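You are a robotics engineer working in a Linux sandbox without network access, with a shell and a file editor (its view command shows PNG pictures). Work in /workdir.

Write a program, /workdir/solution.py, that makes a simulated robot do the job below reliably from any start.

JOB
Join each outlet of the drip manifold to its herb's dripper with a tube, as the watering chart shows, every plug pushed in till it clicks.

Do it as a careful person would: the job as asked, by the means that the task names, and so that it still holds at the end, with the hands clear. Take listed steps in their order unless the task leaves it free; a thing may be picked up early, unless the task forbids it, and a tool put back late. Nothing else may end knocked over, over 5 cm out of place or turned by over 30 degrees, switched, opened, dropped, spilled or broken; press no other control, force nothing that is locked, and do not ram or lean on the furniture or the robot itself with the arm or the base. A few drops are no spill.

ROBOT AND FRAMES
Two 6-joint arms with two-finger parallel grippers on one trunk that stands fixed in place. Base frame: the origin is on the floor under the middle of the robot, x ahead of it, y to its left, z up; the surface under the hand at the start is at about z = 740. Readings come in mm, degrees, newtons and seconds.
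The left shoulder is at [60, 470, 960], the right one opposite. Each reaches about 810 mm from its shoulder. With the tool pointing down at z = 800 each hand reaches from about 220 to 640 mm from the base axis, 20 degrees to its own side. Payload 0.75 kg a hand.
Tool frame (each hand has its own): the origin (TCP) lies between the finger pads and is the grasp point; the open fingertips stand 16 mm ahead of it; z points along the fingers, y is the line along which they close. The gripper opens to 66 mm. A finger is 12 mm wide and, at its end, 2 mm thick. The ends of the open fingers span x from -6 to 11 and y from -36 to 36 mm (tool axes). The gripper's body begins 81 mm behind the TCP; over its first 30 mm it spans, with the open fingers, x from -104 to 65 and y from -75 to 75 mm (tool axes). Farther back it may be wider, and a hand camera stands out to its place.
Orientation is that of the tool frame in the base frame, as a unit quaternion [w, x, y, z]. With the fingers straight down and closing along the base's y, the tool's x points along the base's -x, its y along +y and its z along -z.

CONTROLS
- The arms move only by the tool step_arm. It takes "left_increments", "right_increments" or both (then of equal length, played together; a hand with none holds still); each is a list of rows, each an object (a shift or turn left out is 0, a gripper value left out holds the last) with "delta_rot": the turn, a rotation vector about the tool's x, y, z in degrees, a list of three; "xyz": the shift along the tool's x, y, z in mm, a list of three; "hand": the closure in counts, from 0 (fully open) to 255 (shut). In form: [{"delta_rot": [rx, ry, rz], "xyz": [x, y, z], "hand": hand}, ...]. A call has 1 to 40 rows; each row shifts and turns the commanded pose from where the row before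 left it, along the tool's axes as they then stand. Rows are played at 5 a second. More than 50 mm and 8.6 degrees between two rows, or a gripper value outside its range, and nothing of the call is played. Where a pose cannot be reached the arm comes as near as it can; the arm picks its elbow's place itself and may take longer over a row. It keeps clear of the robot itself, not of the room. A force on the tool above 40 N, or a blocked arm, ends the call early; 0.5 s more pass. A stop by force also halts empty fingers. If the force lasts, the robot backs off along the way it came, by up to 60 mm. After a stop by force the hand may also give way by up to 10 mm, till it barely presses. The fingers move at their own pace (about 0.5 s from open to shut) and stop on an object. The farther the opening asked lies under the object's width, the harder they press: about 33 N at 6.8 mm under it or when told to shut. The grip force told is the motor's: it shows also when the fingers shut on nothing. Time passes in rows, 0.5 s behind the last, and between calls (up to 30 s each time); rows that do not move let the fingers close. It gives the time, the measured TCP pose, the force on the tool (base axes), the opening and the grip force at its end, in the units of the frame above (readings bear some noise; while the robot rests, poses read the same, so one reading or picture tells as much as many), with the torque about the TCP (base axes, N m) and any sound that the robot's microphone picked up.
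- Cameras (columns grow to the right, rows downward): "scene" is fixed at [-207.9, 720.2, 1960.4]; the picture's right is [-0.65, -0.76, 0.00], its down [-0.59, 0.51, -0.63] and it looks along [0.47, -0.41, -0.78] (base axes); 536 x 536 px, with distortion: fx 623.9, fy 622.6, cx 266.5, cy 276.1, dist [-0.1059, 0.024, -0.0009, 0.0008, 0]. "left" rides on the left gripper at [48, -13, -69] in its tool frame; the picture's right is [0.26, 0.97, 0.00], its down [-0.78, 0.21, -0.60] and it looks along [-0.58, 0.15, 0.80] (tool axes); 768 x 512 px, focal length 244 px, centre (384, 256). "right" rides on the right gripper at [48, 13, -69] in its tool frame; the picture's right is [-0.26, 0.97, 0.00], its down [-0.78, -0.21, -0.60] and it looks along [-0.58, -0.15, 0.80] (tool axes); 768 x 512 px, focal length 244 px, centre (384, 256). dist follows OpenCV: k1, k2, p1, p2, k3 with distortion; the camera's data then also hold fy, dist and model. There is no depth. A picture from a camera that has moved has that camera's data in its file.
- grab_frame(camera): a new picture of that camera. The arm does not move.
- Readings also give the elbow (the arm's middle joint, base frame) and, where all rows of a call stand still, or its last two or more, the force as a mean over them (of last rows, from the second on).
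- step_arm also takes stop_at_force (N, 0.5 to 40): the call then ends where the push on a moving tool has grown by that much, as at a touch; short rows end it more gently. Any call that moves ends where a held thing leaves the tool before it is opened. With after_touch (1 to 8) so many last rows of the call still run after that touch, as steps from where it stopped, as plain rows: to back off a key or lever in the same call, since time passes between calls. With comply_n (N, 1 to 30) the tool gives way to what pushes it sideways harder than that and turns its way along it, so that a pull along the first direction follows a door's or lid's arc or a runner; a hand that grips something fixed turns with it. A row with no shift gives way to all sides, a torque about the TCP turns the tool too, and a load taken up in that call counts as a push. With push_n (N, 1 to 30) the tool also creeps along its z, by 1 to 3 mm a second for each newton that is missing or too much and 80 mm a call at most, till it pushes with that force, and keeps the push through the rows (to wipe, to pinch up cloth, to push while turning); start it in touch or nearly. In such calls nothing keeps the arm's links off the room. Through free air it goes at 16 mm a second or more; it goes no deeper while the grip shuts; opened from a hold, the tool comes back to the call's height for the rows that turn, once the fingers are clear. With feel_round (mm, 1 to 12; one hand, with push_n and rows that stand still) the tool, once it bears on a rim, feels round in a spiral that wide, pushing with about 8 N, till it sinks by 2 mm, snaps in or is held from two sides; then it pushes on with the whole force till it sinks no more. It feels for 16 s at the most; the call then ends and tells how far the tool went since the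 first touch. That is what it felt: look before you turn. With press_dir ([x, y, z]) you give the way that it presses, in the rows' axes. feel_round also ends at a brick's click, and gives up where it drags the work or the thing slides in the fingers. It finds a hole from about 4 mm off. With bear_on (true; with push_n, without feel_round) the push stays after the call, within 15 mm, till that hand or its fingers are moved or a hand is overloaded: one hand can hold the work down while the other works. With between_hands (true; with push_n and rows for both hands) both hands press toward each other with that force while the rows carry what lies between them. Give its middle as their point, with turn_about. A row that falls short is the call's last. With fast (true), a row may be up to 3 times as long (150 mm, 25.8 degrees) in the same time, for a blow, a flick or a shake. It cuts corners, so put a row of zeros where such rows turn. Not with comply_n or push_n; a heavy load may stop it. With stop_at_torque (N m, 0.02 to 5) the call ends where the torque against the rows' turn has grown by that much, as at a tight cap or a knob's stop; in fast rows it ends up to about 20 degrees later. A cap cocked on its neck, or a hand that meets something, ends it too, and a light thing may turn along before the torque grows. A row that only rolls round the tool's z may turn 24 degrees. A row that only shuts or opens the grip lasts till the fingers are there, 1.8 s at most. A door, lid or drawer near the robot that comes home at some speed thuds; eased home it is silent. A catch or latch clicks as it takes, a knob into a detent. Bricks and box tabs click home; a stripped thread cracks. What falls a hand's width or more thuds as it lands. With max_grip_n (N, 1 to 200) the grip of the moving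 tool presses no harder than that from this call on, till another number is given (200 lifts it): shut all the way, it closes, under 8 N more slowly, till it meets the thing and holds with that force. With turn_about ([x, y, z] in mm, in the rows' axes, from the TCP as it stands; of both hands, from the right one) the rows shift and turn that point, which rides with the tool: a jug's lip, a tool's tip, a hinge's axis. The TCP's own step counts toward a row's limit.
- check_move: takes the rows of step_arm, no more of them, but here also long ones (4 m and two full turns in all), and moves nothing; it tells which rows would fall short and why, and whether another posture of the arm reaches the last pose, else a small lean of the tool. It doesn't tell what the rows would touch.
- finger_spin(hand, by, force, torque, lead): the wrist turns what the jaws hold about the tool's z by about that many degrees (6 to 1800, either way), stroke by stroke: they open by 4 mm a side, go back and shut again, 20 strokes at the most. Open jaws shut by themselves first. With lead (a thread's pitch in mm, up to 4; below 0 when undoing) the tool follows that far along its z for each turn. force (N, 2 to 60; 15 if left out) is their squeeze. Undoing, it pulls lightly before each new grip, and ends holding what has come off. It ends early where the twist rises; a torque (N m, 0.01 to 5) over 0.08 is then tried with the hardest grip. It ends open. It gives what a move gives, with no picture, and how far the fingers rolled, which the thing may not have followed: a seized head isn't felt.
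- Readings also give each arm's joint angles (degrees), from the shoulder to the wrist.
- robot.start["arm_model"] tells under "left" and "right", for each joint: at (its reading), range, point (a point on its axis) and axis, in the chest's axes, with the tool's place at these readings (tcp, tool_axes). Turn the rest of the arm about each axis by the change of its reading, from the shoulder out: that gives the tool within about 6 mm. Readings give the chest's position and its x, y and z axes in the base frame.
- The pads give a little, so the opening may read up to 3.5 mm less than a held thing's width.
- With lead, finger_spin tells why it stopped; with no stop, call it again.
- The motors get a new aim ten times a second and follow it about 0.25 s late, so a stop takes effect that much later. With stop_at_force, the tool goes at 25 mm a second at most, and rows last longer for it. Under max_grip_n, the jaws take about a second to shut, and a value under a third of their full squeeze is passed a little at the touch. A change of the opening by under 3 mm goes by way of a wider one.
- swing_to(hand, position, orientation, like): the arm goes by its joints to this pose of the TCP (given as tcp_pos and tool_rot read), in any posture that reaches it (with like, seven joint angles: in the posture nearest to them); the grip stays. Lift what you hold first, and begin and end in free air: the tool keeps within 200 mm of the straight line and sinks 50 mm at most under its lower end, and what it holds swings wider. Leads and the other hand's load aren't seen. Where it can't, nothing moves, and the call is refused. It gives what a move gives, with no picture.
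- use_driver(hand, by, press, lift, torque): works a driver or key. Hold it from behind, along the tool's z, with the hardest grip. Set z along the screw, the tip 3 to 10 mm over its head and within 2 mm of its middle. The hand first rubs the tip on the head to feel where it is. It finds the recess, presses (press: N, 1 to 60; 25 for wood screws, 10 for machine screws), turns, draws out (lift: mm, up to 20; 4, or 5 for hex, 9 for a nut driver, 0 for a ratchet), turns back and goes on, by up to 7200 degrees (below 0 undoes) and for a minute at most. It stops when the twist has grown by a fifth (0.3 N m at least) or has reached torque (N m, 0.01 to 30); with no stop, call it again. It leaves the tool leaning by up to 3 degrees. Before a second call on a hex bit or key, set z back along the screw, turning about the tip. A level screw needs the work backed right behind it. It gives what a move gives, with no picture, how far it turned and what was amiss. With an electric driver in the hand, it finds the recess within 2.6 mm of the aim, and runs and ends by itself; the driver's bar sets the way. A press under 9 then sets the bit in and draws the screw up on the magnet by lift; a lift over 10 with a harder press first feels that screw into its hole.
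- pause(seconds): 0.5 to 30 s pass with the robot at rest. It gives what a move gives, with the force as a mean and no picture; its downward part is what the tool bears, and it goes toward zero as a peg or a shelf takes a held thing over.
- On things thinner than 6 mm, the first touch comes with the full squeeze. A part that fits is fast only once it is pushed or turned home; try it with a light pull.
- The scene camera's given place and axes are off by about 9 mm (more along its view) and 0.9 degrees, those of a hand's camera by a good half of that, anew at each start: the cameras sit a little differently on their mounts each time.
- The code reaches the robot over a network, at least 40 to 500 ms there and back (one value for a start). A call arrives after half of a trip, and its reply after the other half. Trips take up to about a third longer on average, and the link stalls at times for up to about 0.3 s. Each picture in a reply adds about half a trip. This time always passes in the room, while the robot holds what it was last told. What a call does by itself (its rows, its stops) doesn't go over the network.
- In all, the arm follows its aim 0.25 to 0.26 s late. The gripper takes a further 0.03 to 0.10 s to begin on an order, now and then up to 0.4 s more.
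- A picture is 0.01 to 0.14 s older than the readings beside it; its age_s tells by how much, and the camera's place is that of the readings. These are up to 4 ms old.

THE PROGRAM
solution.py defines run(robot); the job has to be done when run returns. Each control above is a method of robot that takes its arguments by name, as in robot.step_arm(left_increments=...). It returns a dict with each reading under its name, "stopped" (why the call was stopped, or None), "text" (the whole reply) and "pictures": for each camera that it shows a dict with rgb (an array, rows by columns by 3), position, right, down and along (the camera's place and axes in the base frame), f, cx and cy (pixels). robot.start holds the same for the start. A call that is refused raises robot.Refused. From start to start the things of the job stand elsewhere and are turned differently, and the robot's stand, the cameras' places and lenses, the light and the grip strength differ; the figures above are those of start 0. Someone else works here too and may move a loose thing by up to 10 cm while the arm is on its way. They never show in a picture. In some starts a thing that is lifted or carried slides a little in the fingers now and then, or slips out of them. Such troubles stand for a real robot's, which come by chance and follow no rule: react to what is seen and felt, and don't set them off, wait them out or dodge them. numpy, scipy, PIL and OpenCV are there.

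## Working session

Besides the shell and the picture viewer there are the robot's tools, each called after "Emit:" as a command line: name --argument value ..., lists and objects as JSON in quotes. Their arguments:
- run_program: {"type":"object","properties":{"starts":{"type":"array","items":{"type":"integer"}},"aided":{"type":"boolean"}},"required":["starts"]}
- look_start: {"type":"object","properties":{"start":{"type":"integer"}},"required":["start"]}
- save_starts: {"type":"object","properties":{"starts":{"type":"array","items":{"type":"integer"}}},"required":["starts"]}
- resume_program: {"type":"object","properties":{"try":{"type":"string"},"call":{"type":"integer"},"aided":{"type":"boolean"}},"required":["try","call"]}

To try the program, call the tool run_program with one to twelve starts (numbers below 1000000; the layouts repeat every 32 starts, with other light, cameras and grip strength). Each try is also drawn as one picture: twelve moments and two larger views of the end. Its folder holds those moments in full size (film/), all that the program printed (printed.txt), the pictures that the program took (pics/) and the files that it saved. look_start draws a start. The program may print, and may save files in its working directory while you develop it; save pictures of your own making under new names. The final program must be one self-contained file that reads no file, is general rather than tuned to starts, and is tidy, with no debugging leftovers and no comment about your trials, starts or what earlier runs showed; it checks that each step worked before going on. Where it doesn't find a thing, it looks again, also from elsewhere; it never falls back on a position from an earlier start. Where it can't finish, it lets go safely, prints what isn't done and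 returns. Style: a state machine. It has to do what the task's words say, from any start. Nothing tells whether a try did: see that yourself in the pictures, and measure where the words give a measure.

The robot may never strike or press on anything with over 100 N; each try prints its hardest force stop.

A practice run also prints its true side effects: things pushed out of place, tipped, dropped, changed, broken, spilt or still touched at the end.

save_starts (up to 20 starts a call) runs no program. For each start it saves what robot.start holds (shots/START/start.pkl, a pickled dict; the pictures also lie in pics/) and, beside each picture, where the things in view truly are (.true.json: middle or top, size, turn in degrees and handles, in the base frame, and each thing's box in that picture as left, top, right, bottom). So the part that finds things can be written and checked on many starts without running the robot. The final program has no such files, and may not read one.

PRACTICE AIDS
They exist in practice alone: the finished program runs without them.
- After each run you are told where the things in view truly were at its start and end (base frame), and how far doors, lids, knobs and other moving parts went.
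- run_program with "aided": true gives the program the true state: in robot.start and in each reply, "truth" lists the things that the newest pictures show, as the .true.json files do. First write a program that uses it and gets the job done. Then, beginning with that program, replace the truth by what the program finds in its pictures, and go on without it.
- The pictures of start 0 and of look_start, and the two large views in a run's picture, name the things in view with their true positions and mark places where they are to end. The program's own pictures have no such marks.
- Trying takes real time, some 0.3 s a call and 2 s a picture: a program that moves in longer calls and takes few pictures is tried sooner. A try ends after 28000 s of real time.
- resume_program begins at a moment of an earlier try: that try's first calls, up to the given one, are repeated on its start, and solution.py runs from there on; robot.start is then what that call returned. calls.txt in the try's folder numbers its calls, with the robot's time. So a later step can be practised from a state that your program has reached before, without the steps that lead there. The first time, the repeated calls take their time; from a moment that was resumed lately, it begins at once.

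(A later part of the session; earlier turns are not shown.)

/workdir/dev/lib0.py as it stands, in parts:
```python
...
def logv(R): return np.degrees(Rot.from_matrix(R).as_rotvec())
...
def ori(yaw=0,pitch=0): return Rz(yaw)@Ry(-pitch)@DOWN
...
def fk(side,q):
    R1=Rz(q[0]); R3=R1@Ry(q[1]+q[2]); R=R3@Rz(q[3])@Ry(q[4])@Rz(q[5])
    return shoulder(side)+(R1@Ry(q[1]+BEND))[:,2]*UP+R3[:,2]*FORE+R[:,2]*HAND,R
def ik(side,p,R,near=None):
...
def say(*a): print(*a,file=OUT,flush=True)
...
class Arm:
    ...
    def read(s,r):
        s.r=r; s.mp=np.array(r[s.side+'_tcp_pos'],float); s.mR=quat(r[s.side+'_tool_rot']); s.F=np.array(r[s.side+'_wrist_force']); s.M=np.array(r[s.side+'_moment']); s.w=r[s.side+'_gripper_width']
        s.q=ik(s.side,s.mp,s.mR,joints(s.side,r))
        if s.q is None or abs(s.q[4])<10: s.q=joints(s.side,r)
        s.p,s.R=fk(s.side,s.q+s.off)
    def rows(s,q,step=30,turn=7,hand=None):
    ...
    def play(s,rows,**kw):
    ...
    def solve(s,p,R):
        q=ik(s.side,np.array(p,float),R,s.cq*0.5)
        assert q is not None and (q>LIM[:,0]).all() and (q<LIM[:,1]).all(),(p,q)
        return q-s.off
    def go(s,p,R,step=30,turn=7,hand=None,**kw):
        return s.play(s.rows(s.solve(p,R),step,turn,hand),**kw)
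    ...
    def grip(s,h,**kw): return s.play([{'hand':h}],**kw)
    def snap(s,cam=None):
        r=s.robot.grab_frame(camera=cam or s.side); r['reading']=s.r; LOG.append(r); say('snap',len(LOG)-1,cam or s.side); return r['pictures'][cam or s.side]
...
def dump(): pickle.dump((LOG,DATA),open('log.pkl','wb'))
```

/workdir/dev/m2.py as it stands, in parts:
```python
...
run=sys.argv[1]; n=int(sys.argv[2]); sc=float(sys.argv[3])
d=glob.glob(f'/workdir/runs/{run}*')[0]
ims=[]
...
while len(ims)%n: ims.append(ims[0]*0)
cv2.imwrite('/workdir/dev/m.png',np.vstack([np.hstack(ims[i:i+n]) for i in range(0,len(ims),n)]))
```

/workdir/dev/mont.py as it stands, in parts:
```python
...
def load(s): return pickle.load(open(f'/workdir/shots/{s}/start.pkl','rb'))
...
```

```bash
cd /workdir; d=runs/008_start0; cat $d/out.txt | cut -c1-170; cat > dev/m3.py <<'E'
import cv2,sys,numpy as np,glob
# m3.py run ncols scale ordinal... (ordinals of pictures taken by the program; all if none)
run=sys.argv[1]; n=int(sys.argv[2]); sc=float(sys.argv[3])
d=glob.glob(f'/workdir/runs/{run}*')[0]
fs=[f for f in sorted(glob.glob(f'{d}/pics/*.png'),key=lambda f:int(f.split('/')[-1].split('_')[0])) if '/000_' not in f]
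ims=[]
for a in (sys.argv[4:] or range(len(fs))):
    im=cv2.imread(fs[int(a)])
    if 'scene' not in fs[int(a)]: im=im[::-1,::-1]
    im=cv2.resize(im,(int(im.shape[1]*512/im.shape[0]*sc),int(512*sc)),interpolation=cv2.INTER_AREA if sc<1 else cv2.INTER_CUBIC)
    c=np.zeros((int(512*sc),int(768*sc),3),np.uint8); c[:,:im.shape[1]]=im[:,:c.shape[1]]
    cv2.putText(c,str(a),(5,20),0,0.7,(0,255,255),2); ims.append(c)
while len(ims)%n: ims.append(ims[0]*0)
cv2.imwrite('/workdir/dev/m.png',np.vstack([np.hstack(ims[i:i+n]) for i in range(0,len(ims),n)]))
E
ls $d/pics | grep png | tr '\n' ' '; python3 dev/m3.py 008 3 0.8 -10 -9 -7 -6 -5 -4 -3 -2 -1
```

```text
l t=63 p=[358.4 422.3 756.4] lag=[-0.01, -0.01, 0.02, 0.1, -0.12, -0.06] F=[ 0.5  0.4 -0.2] w=12.6 q=[  3.  40. 106. -18.  74. -11.] 
snap 0 left
l t=64 p=[359.7 423.5 812.6] lag=[-0.27, -0.69, 0.26, 0.1, 0.35, -0.6] F=[ 4.2  0.5 -2.5] w=12.6 q=[  3.  31. 106. -17.  81. -13.] 
snap 1 left
   truth [([351.0, 425.0, 804.0], -56.0, 87), ([329.0, 453.0, 747.0], -55.0, 90)]
snap 2 scene
l t=67 p=[380.  380.8 946.4] lag=[-0.11, -0.63, 0.01, -0.03, -0.02, -0.2] F=[ 4.7 -0.7  0.5] w=12.6 q=[-16.  -0. 113.   2.  70. -29.] 
snap 3 scene
r t=70 p=[ 303.7 -101.   904.6] lag=[0.36, 0.34, 0.49, -0.09, -0.73, 0.71] F=[ 0.6 -0.1  3.3] w=65.9 q=[ 64.   9. 115. -29.  33.  56.] 
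r t=73 p=[329.  -30.5 881.3] lag=[-0.27, 0.39, -0.26, -0.04, -0.59, 0.09] F=[-1.6 -2.5  0.5] w=65.9 q=[ 52.  20. 115. -79. -18.  66.] 
l t=76 p=[399.9 302.1 977.1] lag=[0.15, -0.44, -0.24, -0.9, -0.65, 0.91] F=[ 3.5 -1.8  0.3] w=12.6 q=[-43. -11. 133.  67.  37. -84.] 
snap 4 left
   truth [([402.0, 304.0, 973.0], -89.0, 2), ([464.0, 265.0, 803.0], 178.0, 22)]
snap 5 scene
snap 6 right
l t=78 p=[437.4 204.5 899.9] lag=[0.15, 0.42, -0.79, -0.13, -0.74, -0.23] F=[-1.9  2.8  1. ] w=12.6 q=[ -50.   15.  119.   80.   39. -105.] 
snap 7 left
   truth [([440.0, 207.0, 894.0], -89.0, 2), ([498.0, 269.0, 760.0], -157.0, 39)]
snap 8 scene
snap 9 right
069_left.png 072_left.png 073_scene.png 075_scene.png 080_left.png 081_scene.png 082_right.png 084_left.png 085_scene.png 086_right.png 
```

View /workdir/dev/m.png

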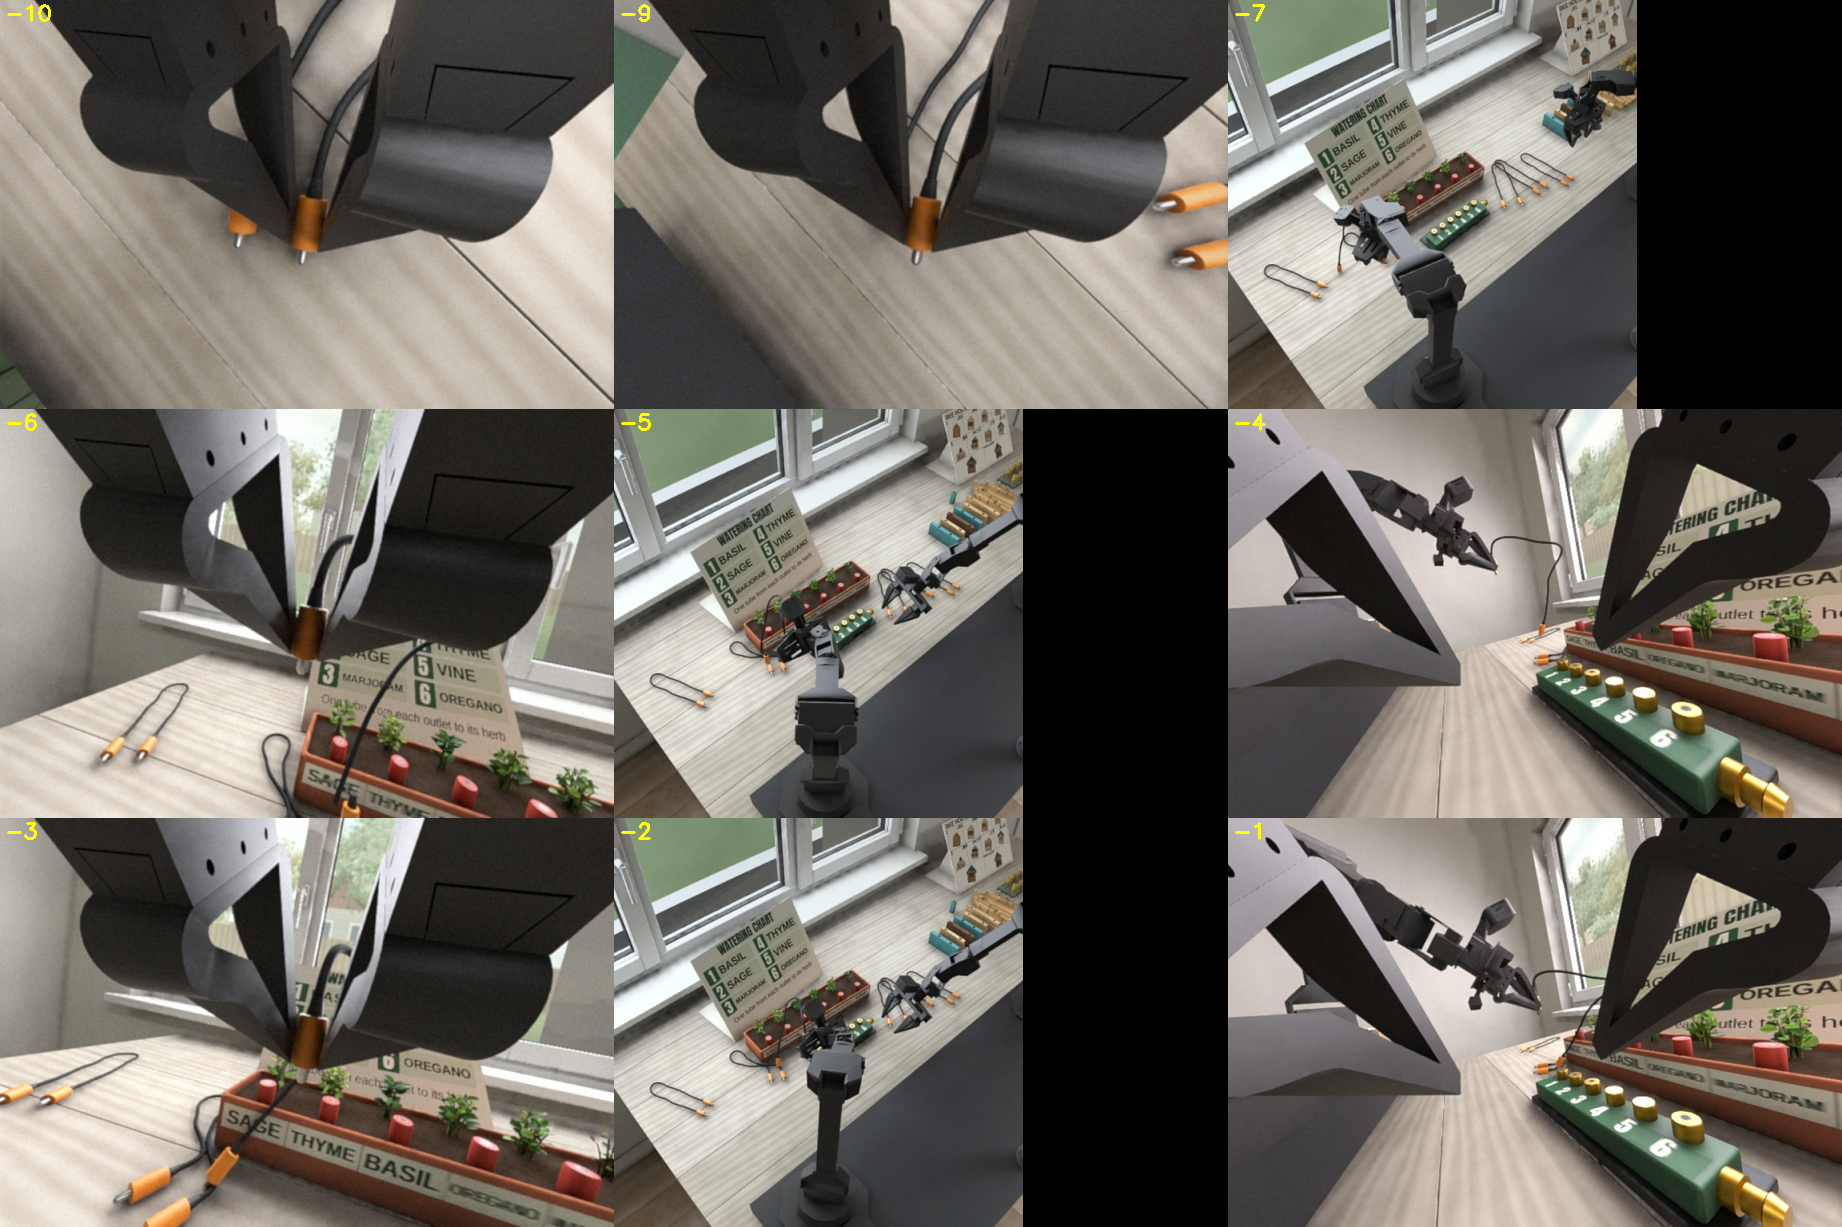

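```bash
cd /workdir; cat > dev/e.py <<'E'
exec(open('dev/lib0.py').read())
np.set_printoptions(precision=2)
def jac(side,q):
    p,R=fk(side,q); J=[]
    for j in range(6):
        d=np.zeros(6); d[j]=0.01; p2,R2=fk(side,q+d); J.append(np.r_[(p2-p)/1000,np.radians(logv(R2@R.T))]/np.radians(0.01))
    return np.array(J).T
LOG,D=pickle.load(open('/workdir/runs/006_start0/log.pkl','rb'))
D=D[1:-1]
lag=np.array([d[1]-d[2] for d in D]); tau=np.array([jac(d[0],d[2]).T@np.r_[d[3],d[4]] for d in D])
for j in range(6):
    A=np.c_[tau[:,j],np.ones(len(D))]; c=np.linalg.lstsq(A,lag[:,j],rcond=None)[0]
    print(j,'deg/Nm, offset',c,'res',np.std(A@c-lag[:,j]).round(2),'lagstd',lag[:,j].std().round(2),'tau range',tau[:,j].min().round(2),tau[:,j].max().round(2))
print(np.c_[lag[2:30,0],tau[2:30,0],lag[2:30,1],tau[2:30,1],lag[2:30,2],tau[2:30,2]].T)
LOG,D=pickle.load(open('/workdir/runs/008_start0/log.pkl','rb'))
for d in D: print(d[6]-d[2])
E
python3 dev/e.py
```

```text
0 deg/Nm, offset [-0.4  -0.07] res 0.21 lagstd 0.31 tau range -1.2 1.21
1 deg/Nm, offset [-0.71 -0.29] res 0.41 lagstd 0.55 tau range -0.84 1.39
2 deg/Nm, offset [-0.43  0.05] res 0.21 lagstd 0.4 tau range -1.31 1.39
3 deg/Nm, offset [ 0.49 -0.45] res 0.4 lagstd 0.4 tau range -0.27 0.21
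4 deg/Nm, offset [-0.21 -0.29] res 0.25 lagstd 0.28 tau range -0.95 0.87
5 deg/Nm, offset [-2.63  0.04] res 0.34 lagstd 0.38 tau range -0.13 0.13
[[-0.14  0.06  0.14  0.11  0.16  0.21  0.29  0.32  0.11 -0.1  -0.24 -0.35 -0.51 -0.57 -0.44 -0.35 -0.37 -0.31 -0.39 -0.49 -0.51 -0.38 -0.17  0.    0.12  0.22  0.22  0.07]
 [ 0.09 -0.51 -0.25 -0.61 -0.42 -0.62 -0.76 -1.01  0.06 -0.14  0.11  0.5   0.29  0.48  0.64  0.99  1.21  0.99  0.23  0.76  0.55  0.57  0.18 -0.03 -0.5  -0.27 -0.87 -0.26]
 [-0.38 -0.49 -0.64 -0.77 -0.92 -1.08 -1.11 -1.1  -0.97 -0.78 -0.62 -0.46 -0.3  -0.14  0.03  0.08  0.27  0.13  0.23  0.07  0.03 -0.08 -0.29 -0.44 -0.63 -0.73 -0.89 -1.01]
 [-0.84 -0.09  0.09  0.36  0.88  0.51  0.95  0.61  1.09  0.99  0.51  0.41  0.34  0.43 -0.27 -0.04 -0.36 -0.43 -0.16 -0.21 -0.03 -0.29 -0.09 -0.11 -0.39  0.5   0.32  0.29]
 [ 0.1   0.18  0.39  0.25  0.33  0.53  0.34  0.36  0.19 -0.05 -0.21 -0.4  -0.54 -0.33 -0.56 -0.33 -0.69 -0.46 -0.67 -0.58 -0.5  -0.45 -0.07  0.09  0.37  0.4   0.5   0.41]
 [-0.69 -0.26 -0.53 -0.74 -0.53 -0.82 -0.44 -0.9   0.39  0.19  0.15  0.62  0.89  0.84  0.88  1.26  1.09  0.88  0.98  0.98  1.27  1.15  0.35 -0.51 -0.72 -0.57 -0.71 -0.61]]
[ 0.08  0.1  -0.14 -0.05  0.05 -0.02]
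[-0.08  0.11 -0.09 -0.05  0.08  0.05]
[ 0.02  0.11 -0.06 -0.07  0.02 -0.  ]
[-0.02  0.06 -0.05  0.15  0.01 -0.09]
[-0.01  0.05 -0.16 -0.36  0.15  0.41]
[ 0.06  0.13 -0.12 -0.1  -0.03  0.12]
[ 0.02  0.04 -0.08 -0.04  0.03  0.08]
```

```bash
cd /workdir; cat >> dev/lib0.py <<'E'
def pjac(side,q,pt):
    f=lambda q:(lambda p,R:p+R@pt)(*fk(side,q))
    return np.array([(f(q+0.01*e)-f(q))/0.01 for e in np.eye(6)]).T
def wrist(A,dxy,pt):
    J=pjac(A.side,A.q,pt)[:2,3:]; d=np.zeros(6); d[3:]=np.linalg.pinv(J)@dxy
    return A.play(A.rows(A.cq+d))
def slide(A,d,step=3,**kw):
    p,R=fk(A.side,A.cq); q=ik(A.side,p+d,R,A.cq)
    return A.play(A.rows(q,step=step),**kw)
def tplug(A,near):
    t=[t for t in A.snap() and LOG[-1]['truth'] if t['name']=='tube plug']; t.sort(key=lambda t:np.linalg.norm(np.array(t['centre'])-near))
    say('   truth',[(t['centre'],t['yaw'],t['tilt']) for t in t[:2]]); return np.array(t[0]['centre'])
E
cat > dev/e1.py <<'E'
def run(robot):
    R=Arm(robot,'right'); L=Arm(robot,'left')
    S=np.array([436.9,151.1,789.8]); G=ori(-10,50); pt=np.array([-2,0,8.])
    L.go(S+[0,0,90]-G@pt,G)
    L.go(S+[0,0,45]-G@pt,G,step=10)
    c=tplug(L,L.p); pt=L.R.T@(c-L.p); say(pt)
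    for i in range(2): wrist(L,(S-L.p-L.R@pt)[:2],pt)
    slide(L,[0,0,-12])
    for i in range(2): wrist(L,(S-L.p-L.R@pt)[:2],pt)
    c=tplug(L,L.p); say(L.R.T@(c-L.p)); R.snap()
    for i in range(14):
        r=slide(L,[0,0,-4]); say('    tip',L.p+L.R@pt-S-[0,0,21])
        if i%2: c=tplug(L,L.p)
    R.snap()
    dump()
E
cat dev/lib0.py dev/e1.py > solution.py; tail -2 runs/008_start0/calls.txt
```

```text
71 79.1 s grab_frame
72 79.4 s grab_frame
```

Emit:
resume_program --try "008_start0" --call 69 --aided true

```text
start 0: the program ran to its end; ended at 107 s after 32 calls; force stops 1, the hardest at 42 N; side effects: dl manifold is still touched; dl tube1 b is still touched; picture: runs/009_start0/film.png
truly, at the start (base frame, mm): drip tube middle [558.0, 322.0, 743.0]; tube plug middle [476.0, 317.0, 747.0], turned -117.0 degrees; tube plug middle [459.0, 283.0, 747.0], turned -117.0 degrees; drip tube middle [441.0, 471.0, 743.0]; tube plug middle [332.0, 452.0, 747.0], turned -57.0 degrees; tube plug middle [352.0, 420.0, 747.0], turned -57.0 degrees; drip tube middle [617.0, 572.0, 743.0]; tube plug middle [512.0, 543.0, 747.0], turned -64.0 degrees; tube plug middle [528.0, 509.0, 747.0], turned -64.0 degrees; drip tube middle [470.0, -190.0, 743.0]; tube plug middle [391.0, -111.0, 747.0], turned -124.0 degrees; tube plug middle [362.0, -163.0, 747.0], turned -116.0 degrees; drip tube middle [465.0, -244.0, 745.0]; tube plug middle [357.0, -236.0, 747.0], turned -85.0 degrees; tube plug middle [359.0, -277.0, 747.0], turned -80.0 degrees; drip tube middle [426.0, -341.0, 743.0]
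truly, at the end (base frame, mm): drip tube middle [558.0, 322.0, 743.0]; tube plug middle [476.0, 317.0, 747.0], turned -117.0 degrees; tube plug middle [459.0, 283.0, 747.0], turned -117.0 degrees; drip tube middle [502.0, 126.0, 867.0]; tube plug middle [487.0, 126.0, 758.0], turned -110.0 degrees; tube plug middle [437.0, 153.0, 802.0], turned -100.0 degrees; drip tube middle [617.0, 572.0, 743.0]; tube plug middle [512.0, 543.0, 747.0], turned -64.0 degrees; tube plug middle [528.0, 509.0, 747.0], turned -64.0 degrees; drip tube middle [470.0, -190.0, 743.0]; tube plug middle [391.0, -111.0, 747.0], turned -124.0 degrees; tube plug middle [362.0, -163.0, 747.0], turned -116.0 degrees; drip tube middle [465.0, -244.0, 745.0]; tube plug middle [359.0, -277.0, 747.0], turned -80.0 degrees; drip tube middle [426.0, -341.0, 743.0]; tube plug middle [317.0, -336.0, 747.0], turned -83.0 degrees
```

```bash
cd /workdir; d=runs/009_start0; cat $d/out.txt | sed 's/lag=[^]]*]//; s/q=\[[^]]*\]//' | grep -v snap| cut -c1-200; python3 dev/m3.py 009 3 0.8 1 2 3 5 9 10
```

```text
l t=80 p=[431.8 153.7 883.9]  F=[-2.   2.6  1.5] w=12.6  
l t=81 p=[434.5 148.7 843.4]  F=[0.1 0.3 1.2] w=12.6  
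   truth [([437.0, 150.0, 838.0], -100.0, 3), ([488.0, 120.0, 759.0], -119.0, 25)]
[2.7 1.8 5.1]
l t=83 p=[434.3 150.4 841.7]  F=[0.2 0.5 0.8] w=12.6  
l t=84 p=[434.1 148.6 841.6]  F=[-0.2  0.9 -0.3] w=12.6  
l t=86 p=[433.7 149.7 829.3]  F=[-0.6  1.9  2.4] w=12.6  
l t=86 p=[434.4 149.  830.3]  F=[-0.6 -0.6  1.6] w=12.6  
l t=87 p=[434.9 150.5 829.9]  F=[-0.2  0.5  0.8] w=12.6  
   truth [([437.0, 152.0, 824.0], -99.0, 3), ([487.0, 122.0, 759.0], -115.0, 26)]
[3.4 1.9 5.1]
l t=89 p=[434.8 150.8 827.2]  F=[ 0.9 -0.1  1.8] w=12.6  
    tip [ 0.4  1.  11. ]
l t=90 p=[434.1 151.3 821.8]  F=[0.5 0.7 1.3] w=12.6  
    tip [-0.3  1.6  5.6]
   truth [([436.0, 153.0, 816.0], -99.0, 3), ([486.0, 123.0, 759.0], -114.0, 28)]
l t=92 p=[433.8 150.9 817.5]  F=[0.  1.  2.1] w=12.6  
    tip [-0.6  1.2  1.3]
l t=93 p=[433.6 151.4 815.1]  F=[-4.1  2.7  5.7] w=12.6  
    tip [-0.7  1.7 -1.1]
   truth [([436.0, 153.0, 809.0], -99.0, 1), ([486.0, 124.0, 759.0], -113.0, 31)]
l t=95 p=[433.5 151.5 811.6]  F=[-4.7  3.1  6.6] w=12.6  
    tip [-0.9  1.7 -4.6]
l t=96 p=[433.5 151.  809.4]  F=[-8.2  5.4 11.2] w=12.6  
    tip [-0.9  1.2 -6.7]
   truth [([435.0, 153.0, 804.0], -99.0, 2), ([485.0, 124.0, 759.0], -114.0, 30)]
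l t=97 p=[433.5 151.1 807.6]  F=[-9.3  7.5 14.1] w=12.6  
    tip [-0.8  1.4 -8.6]
l t=98 p=[433.7 151.1 807.4]  F=[-14.   10.5  19.9] w=12.6  
    tip [-0.6  1.4 -8.7]
   truth [([436.0, 153.0, 802.0], -99.0, 2), ([485.0, 125.0, 759.0], -114.0, 31)]
l t=100 p=[434.1 150.9 807.4]  F=[-16.7  13.6  23.8] w=12.6  
    tip [-0.2  1.2 -8.8]
l t=101 p=[434.8 150.6 807.3]  F=[-18.8  14.3  27.8] w=12.6  
    tip [ 0.5  0.9 -8.8]
   truth [([437.0, 153.0, 802.0], -100.0, 1), ([486.0, 125.0, 758.0], -112.0, 33)]
l t=103 p=[434.9 150.6 807.3]  F=[-1.8  0.7  2.7] w=12.6  stopped in row 2 (left hand): the force on the tool passed its limit at 42 N (the readings are from after the stop); the commanded pose is now
   >> ['stops so far: 1, the hardest at 42 N']
    tip [ 0.7  0.9 -8.8]
l t=104 p=[434.9 150.5 807.4]  F=[-3.7  3.7  5.3] w=12.6  
   >> ['stops so far: 1, the hardest at 42 N']
    tip [ 0.7  0.8 -8.7]
   truth [([437.0, 153.0, 802.0], -100.0, 3), ([487.0, 125.0, 758.0], -111.0, 34)]
l t=105 p=[435.  150.5 807.2]  F=[-10.7   7.4  12.9] w=12.6  
   >> ['stops so far: 1, the hardest at 42 N']
    tip [ 0.9  0.8 -8.9]
l t=106 p=[435.5 150.4 807. ]  F=[-17.3  11.3  19.5] w=12.6  
   >> ['stops so far: 1, the hardest at 42 N']
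    tip [ 1.4  0.7 -9. ]
   truth [([437.0, 153.0, 802.0], -100.0, 3), ([487.0, 126.0, 758.0], -110.0, 36)]
```

View /workdir/dev/m.png

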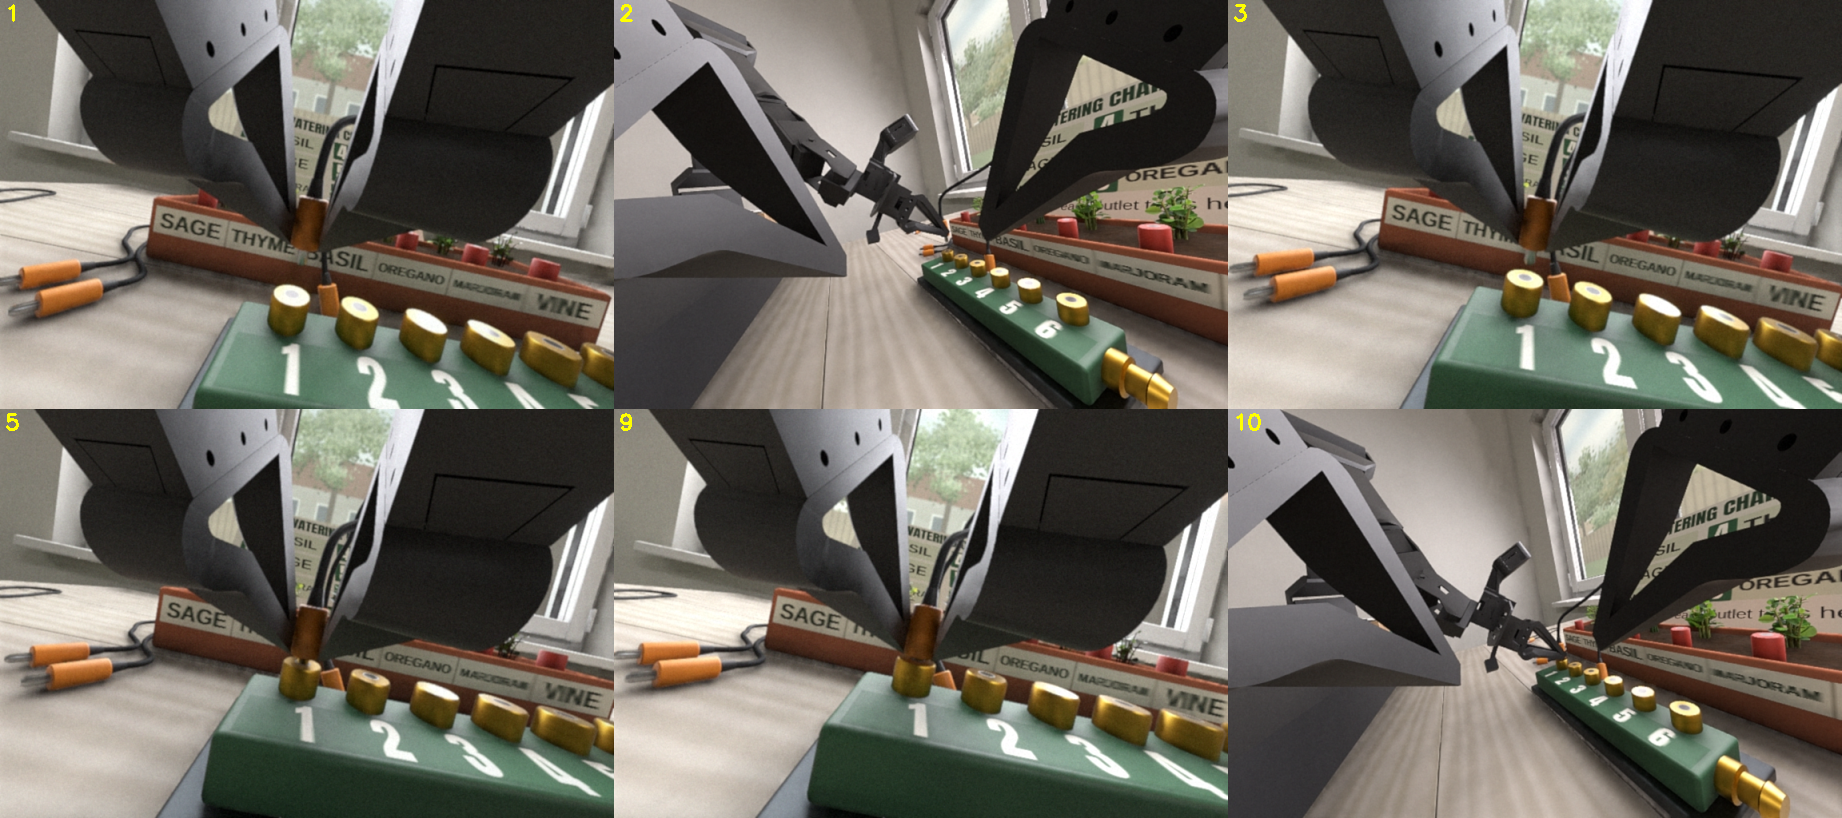

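```bash
cd /workdir; cat > dev/e1.py <<'E'
def run(robot):
    R=Arm(robot,'right'); L=Arm(robot,'left')
    S=np.array([436.9,151.1,789.8])
    slide(L,[0,0,3])
    L.grip(180); c=tplug(L,L.p)
    slide(L,[0,0,12]); 
    L.grip(255); c=tplug(L,L.p); pt=L.R.T@(c-L.p); say(pt)
    for i in range(9):
        r=slide(L,[0,0,-3]); say('    tip',L.p+L.R@pt-S-[0,0,21])
        if np.linalg.norm(L.F)>28: break
    c=tplug(L,L.p); R.snap()
    slide(L,[0,0,6]);L.grip(170); slide(L,[-50,10,50],step=15); c=tplug(L,S); R.snap(); R.snap('scene')
    dump()
E
cat dev/lib0.py dev/e1.py > solution.py; sed -n 80,90p runs/009_start0/calls.txt
```

```text
80 89.3 s step_arm
81 90.5 s step_arm
82 90.7 s grab_frame
83 91.9 s step_arm
84 93.1 s step_arm
85 93.3 s grab_frame
86 94.6 s step_arm
87 95.8 s step_arm
88 96.0 s grab_frame
89 97.3 s step_arm
90 98.5 s step_arm
```

Emit:
resume_program --try "009_start0" --call 88 --aided true

```text
start 0: the program ran to its end; ended at 117 s after 23 calls; force stops 0; side effects: none; picture: runs/010_start0/film.png
truly, at the start (base frame, mm): drip tube middle [558.0, 322.0, 743.0]; tube plug middle [476.0, 317.0, 747.0], turned -117.0 degrees; tube plug middle [459.0, 283.0, 747.0], turned -117.0 degrees; drip tube middle [441.0, 471.0, 743.0]; tube plug middle [332.0, 452.0, 747.0], turned -57.0 degrees; tube plug middle [352.0, 420.0, 747.0], turned -57.0 degrees; drip tube middle [617.0, 572.0, 743.0]; tube plug middle [512.0, 543.0, 747.0], turned -64.0 degrees; tube plug middle [528.0, 509.0, 747.0], turned -64.0 degrees; drip tube middle [470.0, -190.0, 743.0]; tube plug middle [391.0, -111.0, 747.0], turned -124.0 degrees; tube plug middle [362.0, -163.0, 747.0], turned -116.0 degrees; drip tube middle [465.0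, -244.0, 745.0]; tube plug middle [357.0, -236.0, 747.0], turned -85.0 degrees; tube plug middle [359.0, -277.0, 747.0], turned -80.0 degrees; drip tube middle [426.0, -341.0, 743.0]
truly, at the end (base frame, mm): drip tube middle [558.0, 322.0, 743.0]; tube plug middle [476.0, 317.0, 747.0], turned -117.0 degrees; tube plug middle [459.0, 283.0, 747.0], turned -117.0 degrees; drip tube middle [500.0, 126.0, 867.0]; tube plug middle [486.0, 126.0, 758.0], turned -109.0 degrees; tube plug middle [437.0, 153.0, 801.0], turned -99.0 degrees; drip tube middle [617.0, 572.0, 743.0]; tube plug middle [512.0, 543.0, 747.0], turned -64.0 degrees; tube plug middle [528.0, 509.0, 747.0], turned -64.0 degrees; drip tube middle [470.0, -190.0, 743.0]; tube plug middle [391.0, -111.0, 747.0], turned -124.0 degrees; tube plug middle [362.0, -163.0, 747.0], turned -116.0 degrees; drip tube middle [465.0, -244.0, 745.0]; tube plug middle [359.0, -277.0, 747.0], turned -80.0 degrees; drip tube middle [426.0, -341.0, 743.0]; tube plug middle [317.0, -336.0, 747.0], turned -83.0 degrees
```

```bash
cd /workdir; d=runs/010_start0; cat $d/out.txt | sed 's/lag=[^]]*]//; s/q=\[[^]]*\]//' | grep -v snap| cut -c1-200; python3 dev/m3.py 010 3 0.8 
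```

```text
l t=97 p=[433.5 151.3 809.5]  F=[-4.1  2.6  6.3] w=12.6  
l t=99 p=[432.9 151.8 807.5]  F=[-1.3  3.7  1.2] w=19.6  
   truth [([436.0, 153.0, 804.0], -99.0, 1), ([485.0, 124.0, 759.0], -114.0, 29)]
l t=101 p=[431.4 151.7 810. ]  F=[ 1.  -0.9 -4.1] w=19.6  
l t=102 p=[431.5 151.5 810.3]  F=[ 1.4 -2.8  0. ] w=12.2  
   truth [([436.0, 153.0, 804.0], -99.0, 1), ([485.0, 125.0, 759.0], -113.0, 31)]
[2.1 2.2 7.3]
l t=103 p=[431.5 151.6 810.4]  F=[-1.6 -0.1 -1. ] w=12.2  
    tip [-0.9  1.9 -6.7]
l t=104 p=[431.5 151.6 810.4]  F=[-3.3  1.5  0.5] w=12.2  
    tip [-0.9  1.9 -6.7]
l t=105 p=[431.7 151.6 810.4]  F=[-7.8  4.6  6.3] w=12.2  
    tip [-0.7  1.9 -6.8]
l t=106 p=[431.6 151.6 810.3]  F=[-9.1  5.2  6.8] w=12.2  
    tip [-0.7  1.9 -6.8]
l t=107 p=[432.  151.4 809. ]  F=[-5.5  3.8  8.3] w=12.2  
    tip [-0.3  1.7 -8.1]
l t=108 p=[432.  151.4 807.3]  F=[-9.7  6.3 12.4] w=12.2  
    tip [-0.3  1.7 -9.7]
l t=109 p=[432.3 151.3 807.3]  F=[-14.2  10.4  18.7] w=12.2  
    tip [ 0.1  1.6 -9.7]
l t=110 p=[432.5 151.  807. ]  F=[-15.4  10.7  20.7] w=12.2  
    tip [  0.3   1.3 -10. ]
l t=111 p=[432.9 150.9 807. ]  F=[-17.5  12.5  24.2] w=12.2  
    tip [  0.7   1.2 -10. ]
   truth [([437.0, 153.0, 801.0], -98.0, 2), ([486.0, 125.0, 758.0], -110.0, 34)]
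l t=113 p=[433.  150.8 807. ]  F=[-10.9   7.5  15.4] w=12.2  
l t=114 p=[431.1 150.1 798.9]  F=[-1.6  0.9  0.8] w=22.2  
l t=116 p=[385.4 162.8 841.4]  F=[ 2.  -2.4 -3.9] w=22.2  
   truth [([437.0, 153.0, 801.0], -99.0, 2), ([486.0, 126.0, 758.0], -109.0, 35)]
```

View /workdir/dev/m.png

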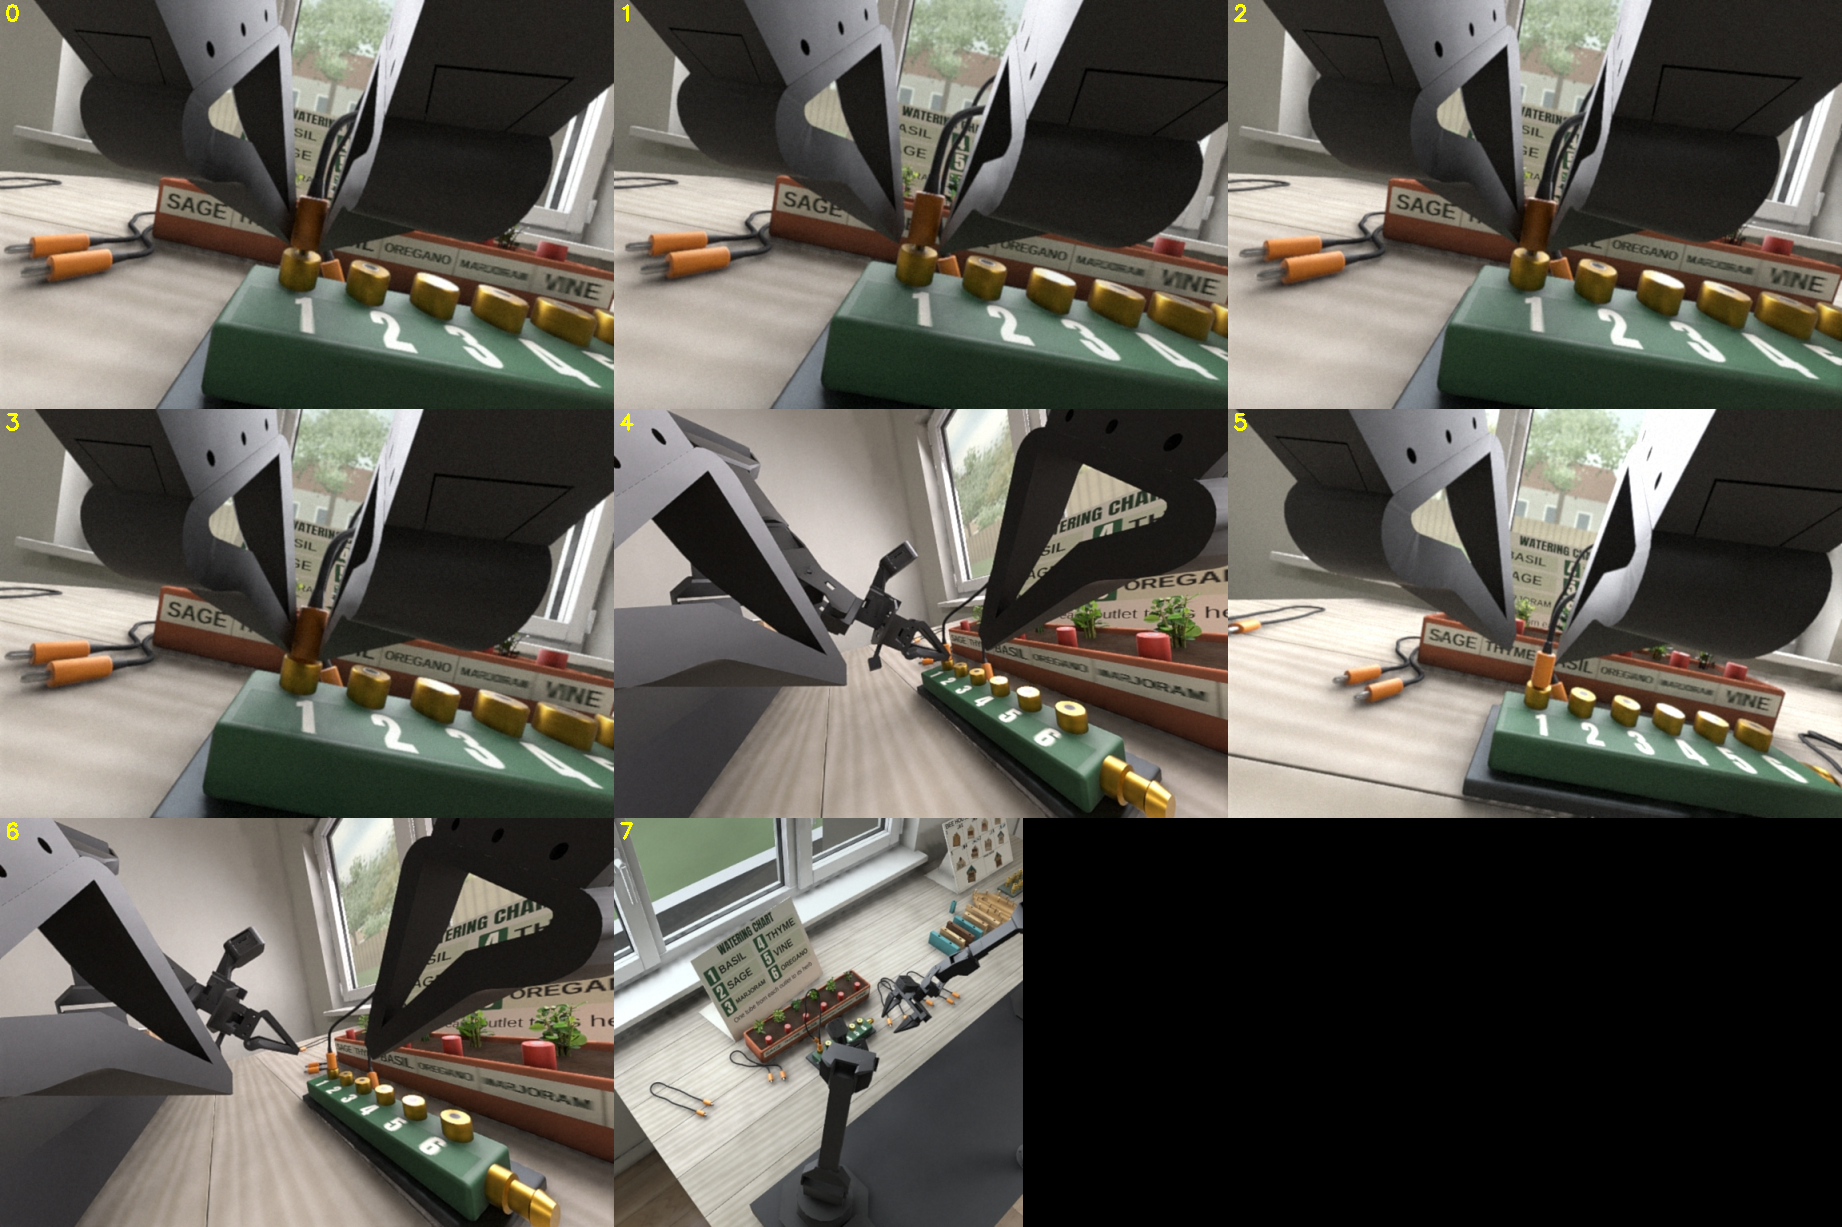

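```bash
cd /workdir; python3 - <<'E'
import cv2,glob,numpy as np
fs=[f for f in sorted(glob.glob('runs/010_start0/pics/*.png')) if '/000' not in f]
a=cv2.imread(fs[5])[::-1,::-1][280:400,350:470]; b=cv2.imread(fs[3])[::-1,::-1][225:365,315:455]; c=cv2.imread(fs[3])[::-1,::-1][260:380,10:170]
d=cv2.imread(sorted(glob.glob('runs/008_start0/pics/*left.png'))[2])[::-1,::-1][225:345,325:445]
g=lambda x:(255*(cv2.resize(x,(int(x.shape[1]*480/x.shape[0]),480),interpolation=cv2.INTER_CUBIC)/255.)**0.7).astype(np.uint8)
cv2.imwrite('dev/m.png',np.hstack([g(a),g(b),g(c),g(d)]))
E
```

```text
(no output)
```

View /workdir/dev/m.png

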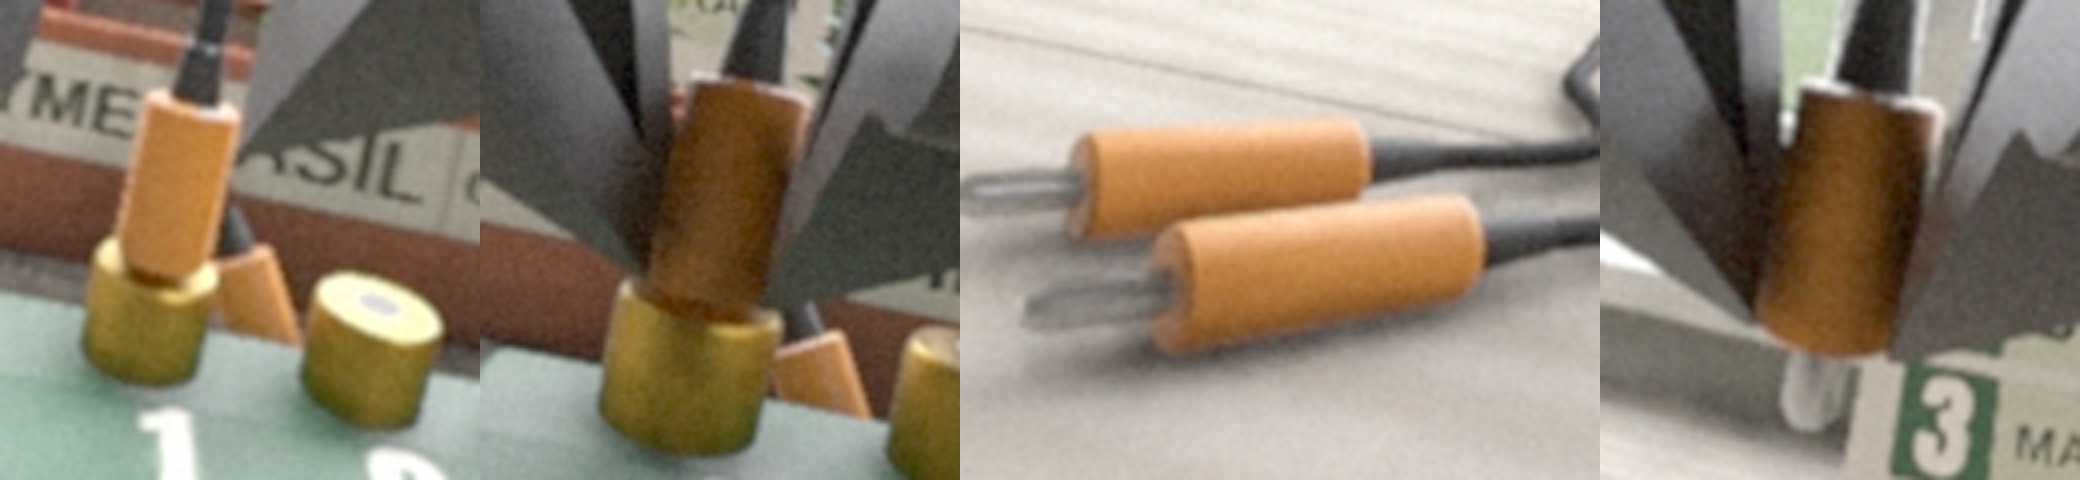

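```bash
cd /workdir; cat >> dev/lib0.py <<'E'
DB=np.array([.35,.62,.42,.15,.12,.15]); SAG=np.array([0,-.3,0,-.3,-.3,0])
def settle(A,p,R,n=4,tol=1.0,step=30):
    q=A.solve(p,R); last=np.zeros(6)
    for i in range(n):
        e=q-A.q; big=np.abs(e)>0.08; s=np.sign(e)*big
        cq=np.where(~big,A.cq,np.where(s==last,A.cq+e,np.where(last!=0,A.cq+e+1.6*s*DB,q+s*DB+SAG)))
        last=np.where(big,s,last)
        A.play(A.rows(cq,step=step))
        if np.linalg.norm(A.p-p)<tol: break
E
cat > dev/e1.py <<'E'
def run(robot):
    R=Arm(robot,'right'); L=Arm(robot,'left')
    S=np.array([437,153,789.8]); G=L.R.copy()
    L.grip(185); settle(L,np.array([433.5,151,814.5]),G,step=4)
    L.grip(255); c=tplug(L,L.p); pt=L.R.T@(c-L.p); say(pt)
    for i in range(12):
        r=slide(L,[0,0,-2]); say('    tip',L.p+L.R@pt-S-[0,0,21])
        if np.linalg.norm(L.F)>28: break
    c=tplug(L,L.p)
    for i in range(25):
        r=slide(L,[0,0,3]); say('    tip',L.p+L.R@pt-S-[0,0,21])
        if L.p[2]>825 or np.linalg.norm(L.F)>30: break
    c=tplug(L,L.p)
    dump()
E
cat dev/lib0.py dev/e1.py > solution.py
```

```text
(no output)
```

Emit:
resume_program --try "009_start0" --call 88 --aided true

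```text
start 0: the program ran to its end; ended at 129 s after 33 calls; force stops 0; side effects: dl tube1 b is still touched; picture: runs/011_start0/film.png
truly, at the start (base frame, mm): drip tube middle [558.0, 322.0, 743.0]; tube plug middle [476.0, 317.0, 747.0], turned -117.0 degrees; tube plug middle [459.0, 283.0, 747.0], turned -117.0 degrees; drip tube middle [441.0, 471.0, 743.0]; tube plug middle [332.0, 452.0, 747.0], turned -57.0 degrees; tube plug middle [352.0, 420.0, 747.0], turned -57.0 degrees; drip tube middle [617.0, 572.0, 743.0]; tube plug middle [512.0, 543.0, 747.0], turned -64.0 degrees; tube plug middle [528.0, 509.0, 747.0], turned -64.0 degrees; drip tube middle [470.0, -190.0, 743.0]; tube plug middle [391.0, -111.0, 747.0], turned -124.0 degrees; tube plug middle [362.0, -163.0, 747.0], turned -116.0 degrees; drip tube middle [465.0, -244.0, 745.0]; tube plug middle [357.0, -236.0, 747.0], turned -85.0 degrees; tube plug middle [359.0, -277.0, 747.0], turned -80.0 degrees; drip tube middle [426.0, -341.0, 743.0]
truly, at the end (base frame, mm): drip tube middle [558.0, 322.0, 743.0]; tube plug middle [476.0, 317.0, 747.0], turned -117.0 degrees; tube plug middle [459.0, 283.0, 747.0], turned -117.0 degrees; drip tube middle [498.0, 120.0, 874.0]; tube plug middle [486.0, 123.0, 759.0], turned -110.0 degrees; tube plug middle [433.0, 152.0, 816.0], turned -102.0 degrees; drip tube middle [617.0, 572.0, 743.0]; tube plug middle [512.0, 543.0, 747.0], turned -64.0 degrees; tube plug middle [528.0, 509.0, 747.0], turned -64.0 degrees; drip tube middle [470.0, -190.0, 743.0]; tube plug middle [391.0, -111.0, 747.0], turned -124.0 degrees; tube plug middle [362.0, -163.0, 747.0], turned -116.0 degrees; drip tube middle [465.0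, -244.0, 745.0]; tube plug middle [359.0, -277.0, 747.0], turned -80.0 degrees; drip tube middle [426.0, -341.0, 743.0]; tube plug middle [317.0, -336.0, 747.0], turned -83.0 degrees
```

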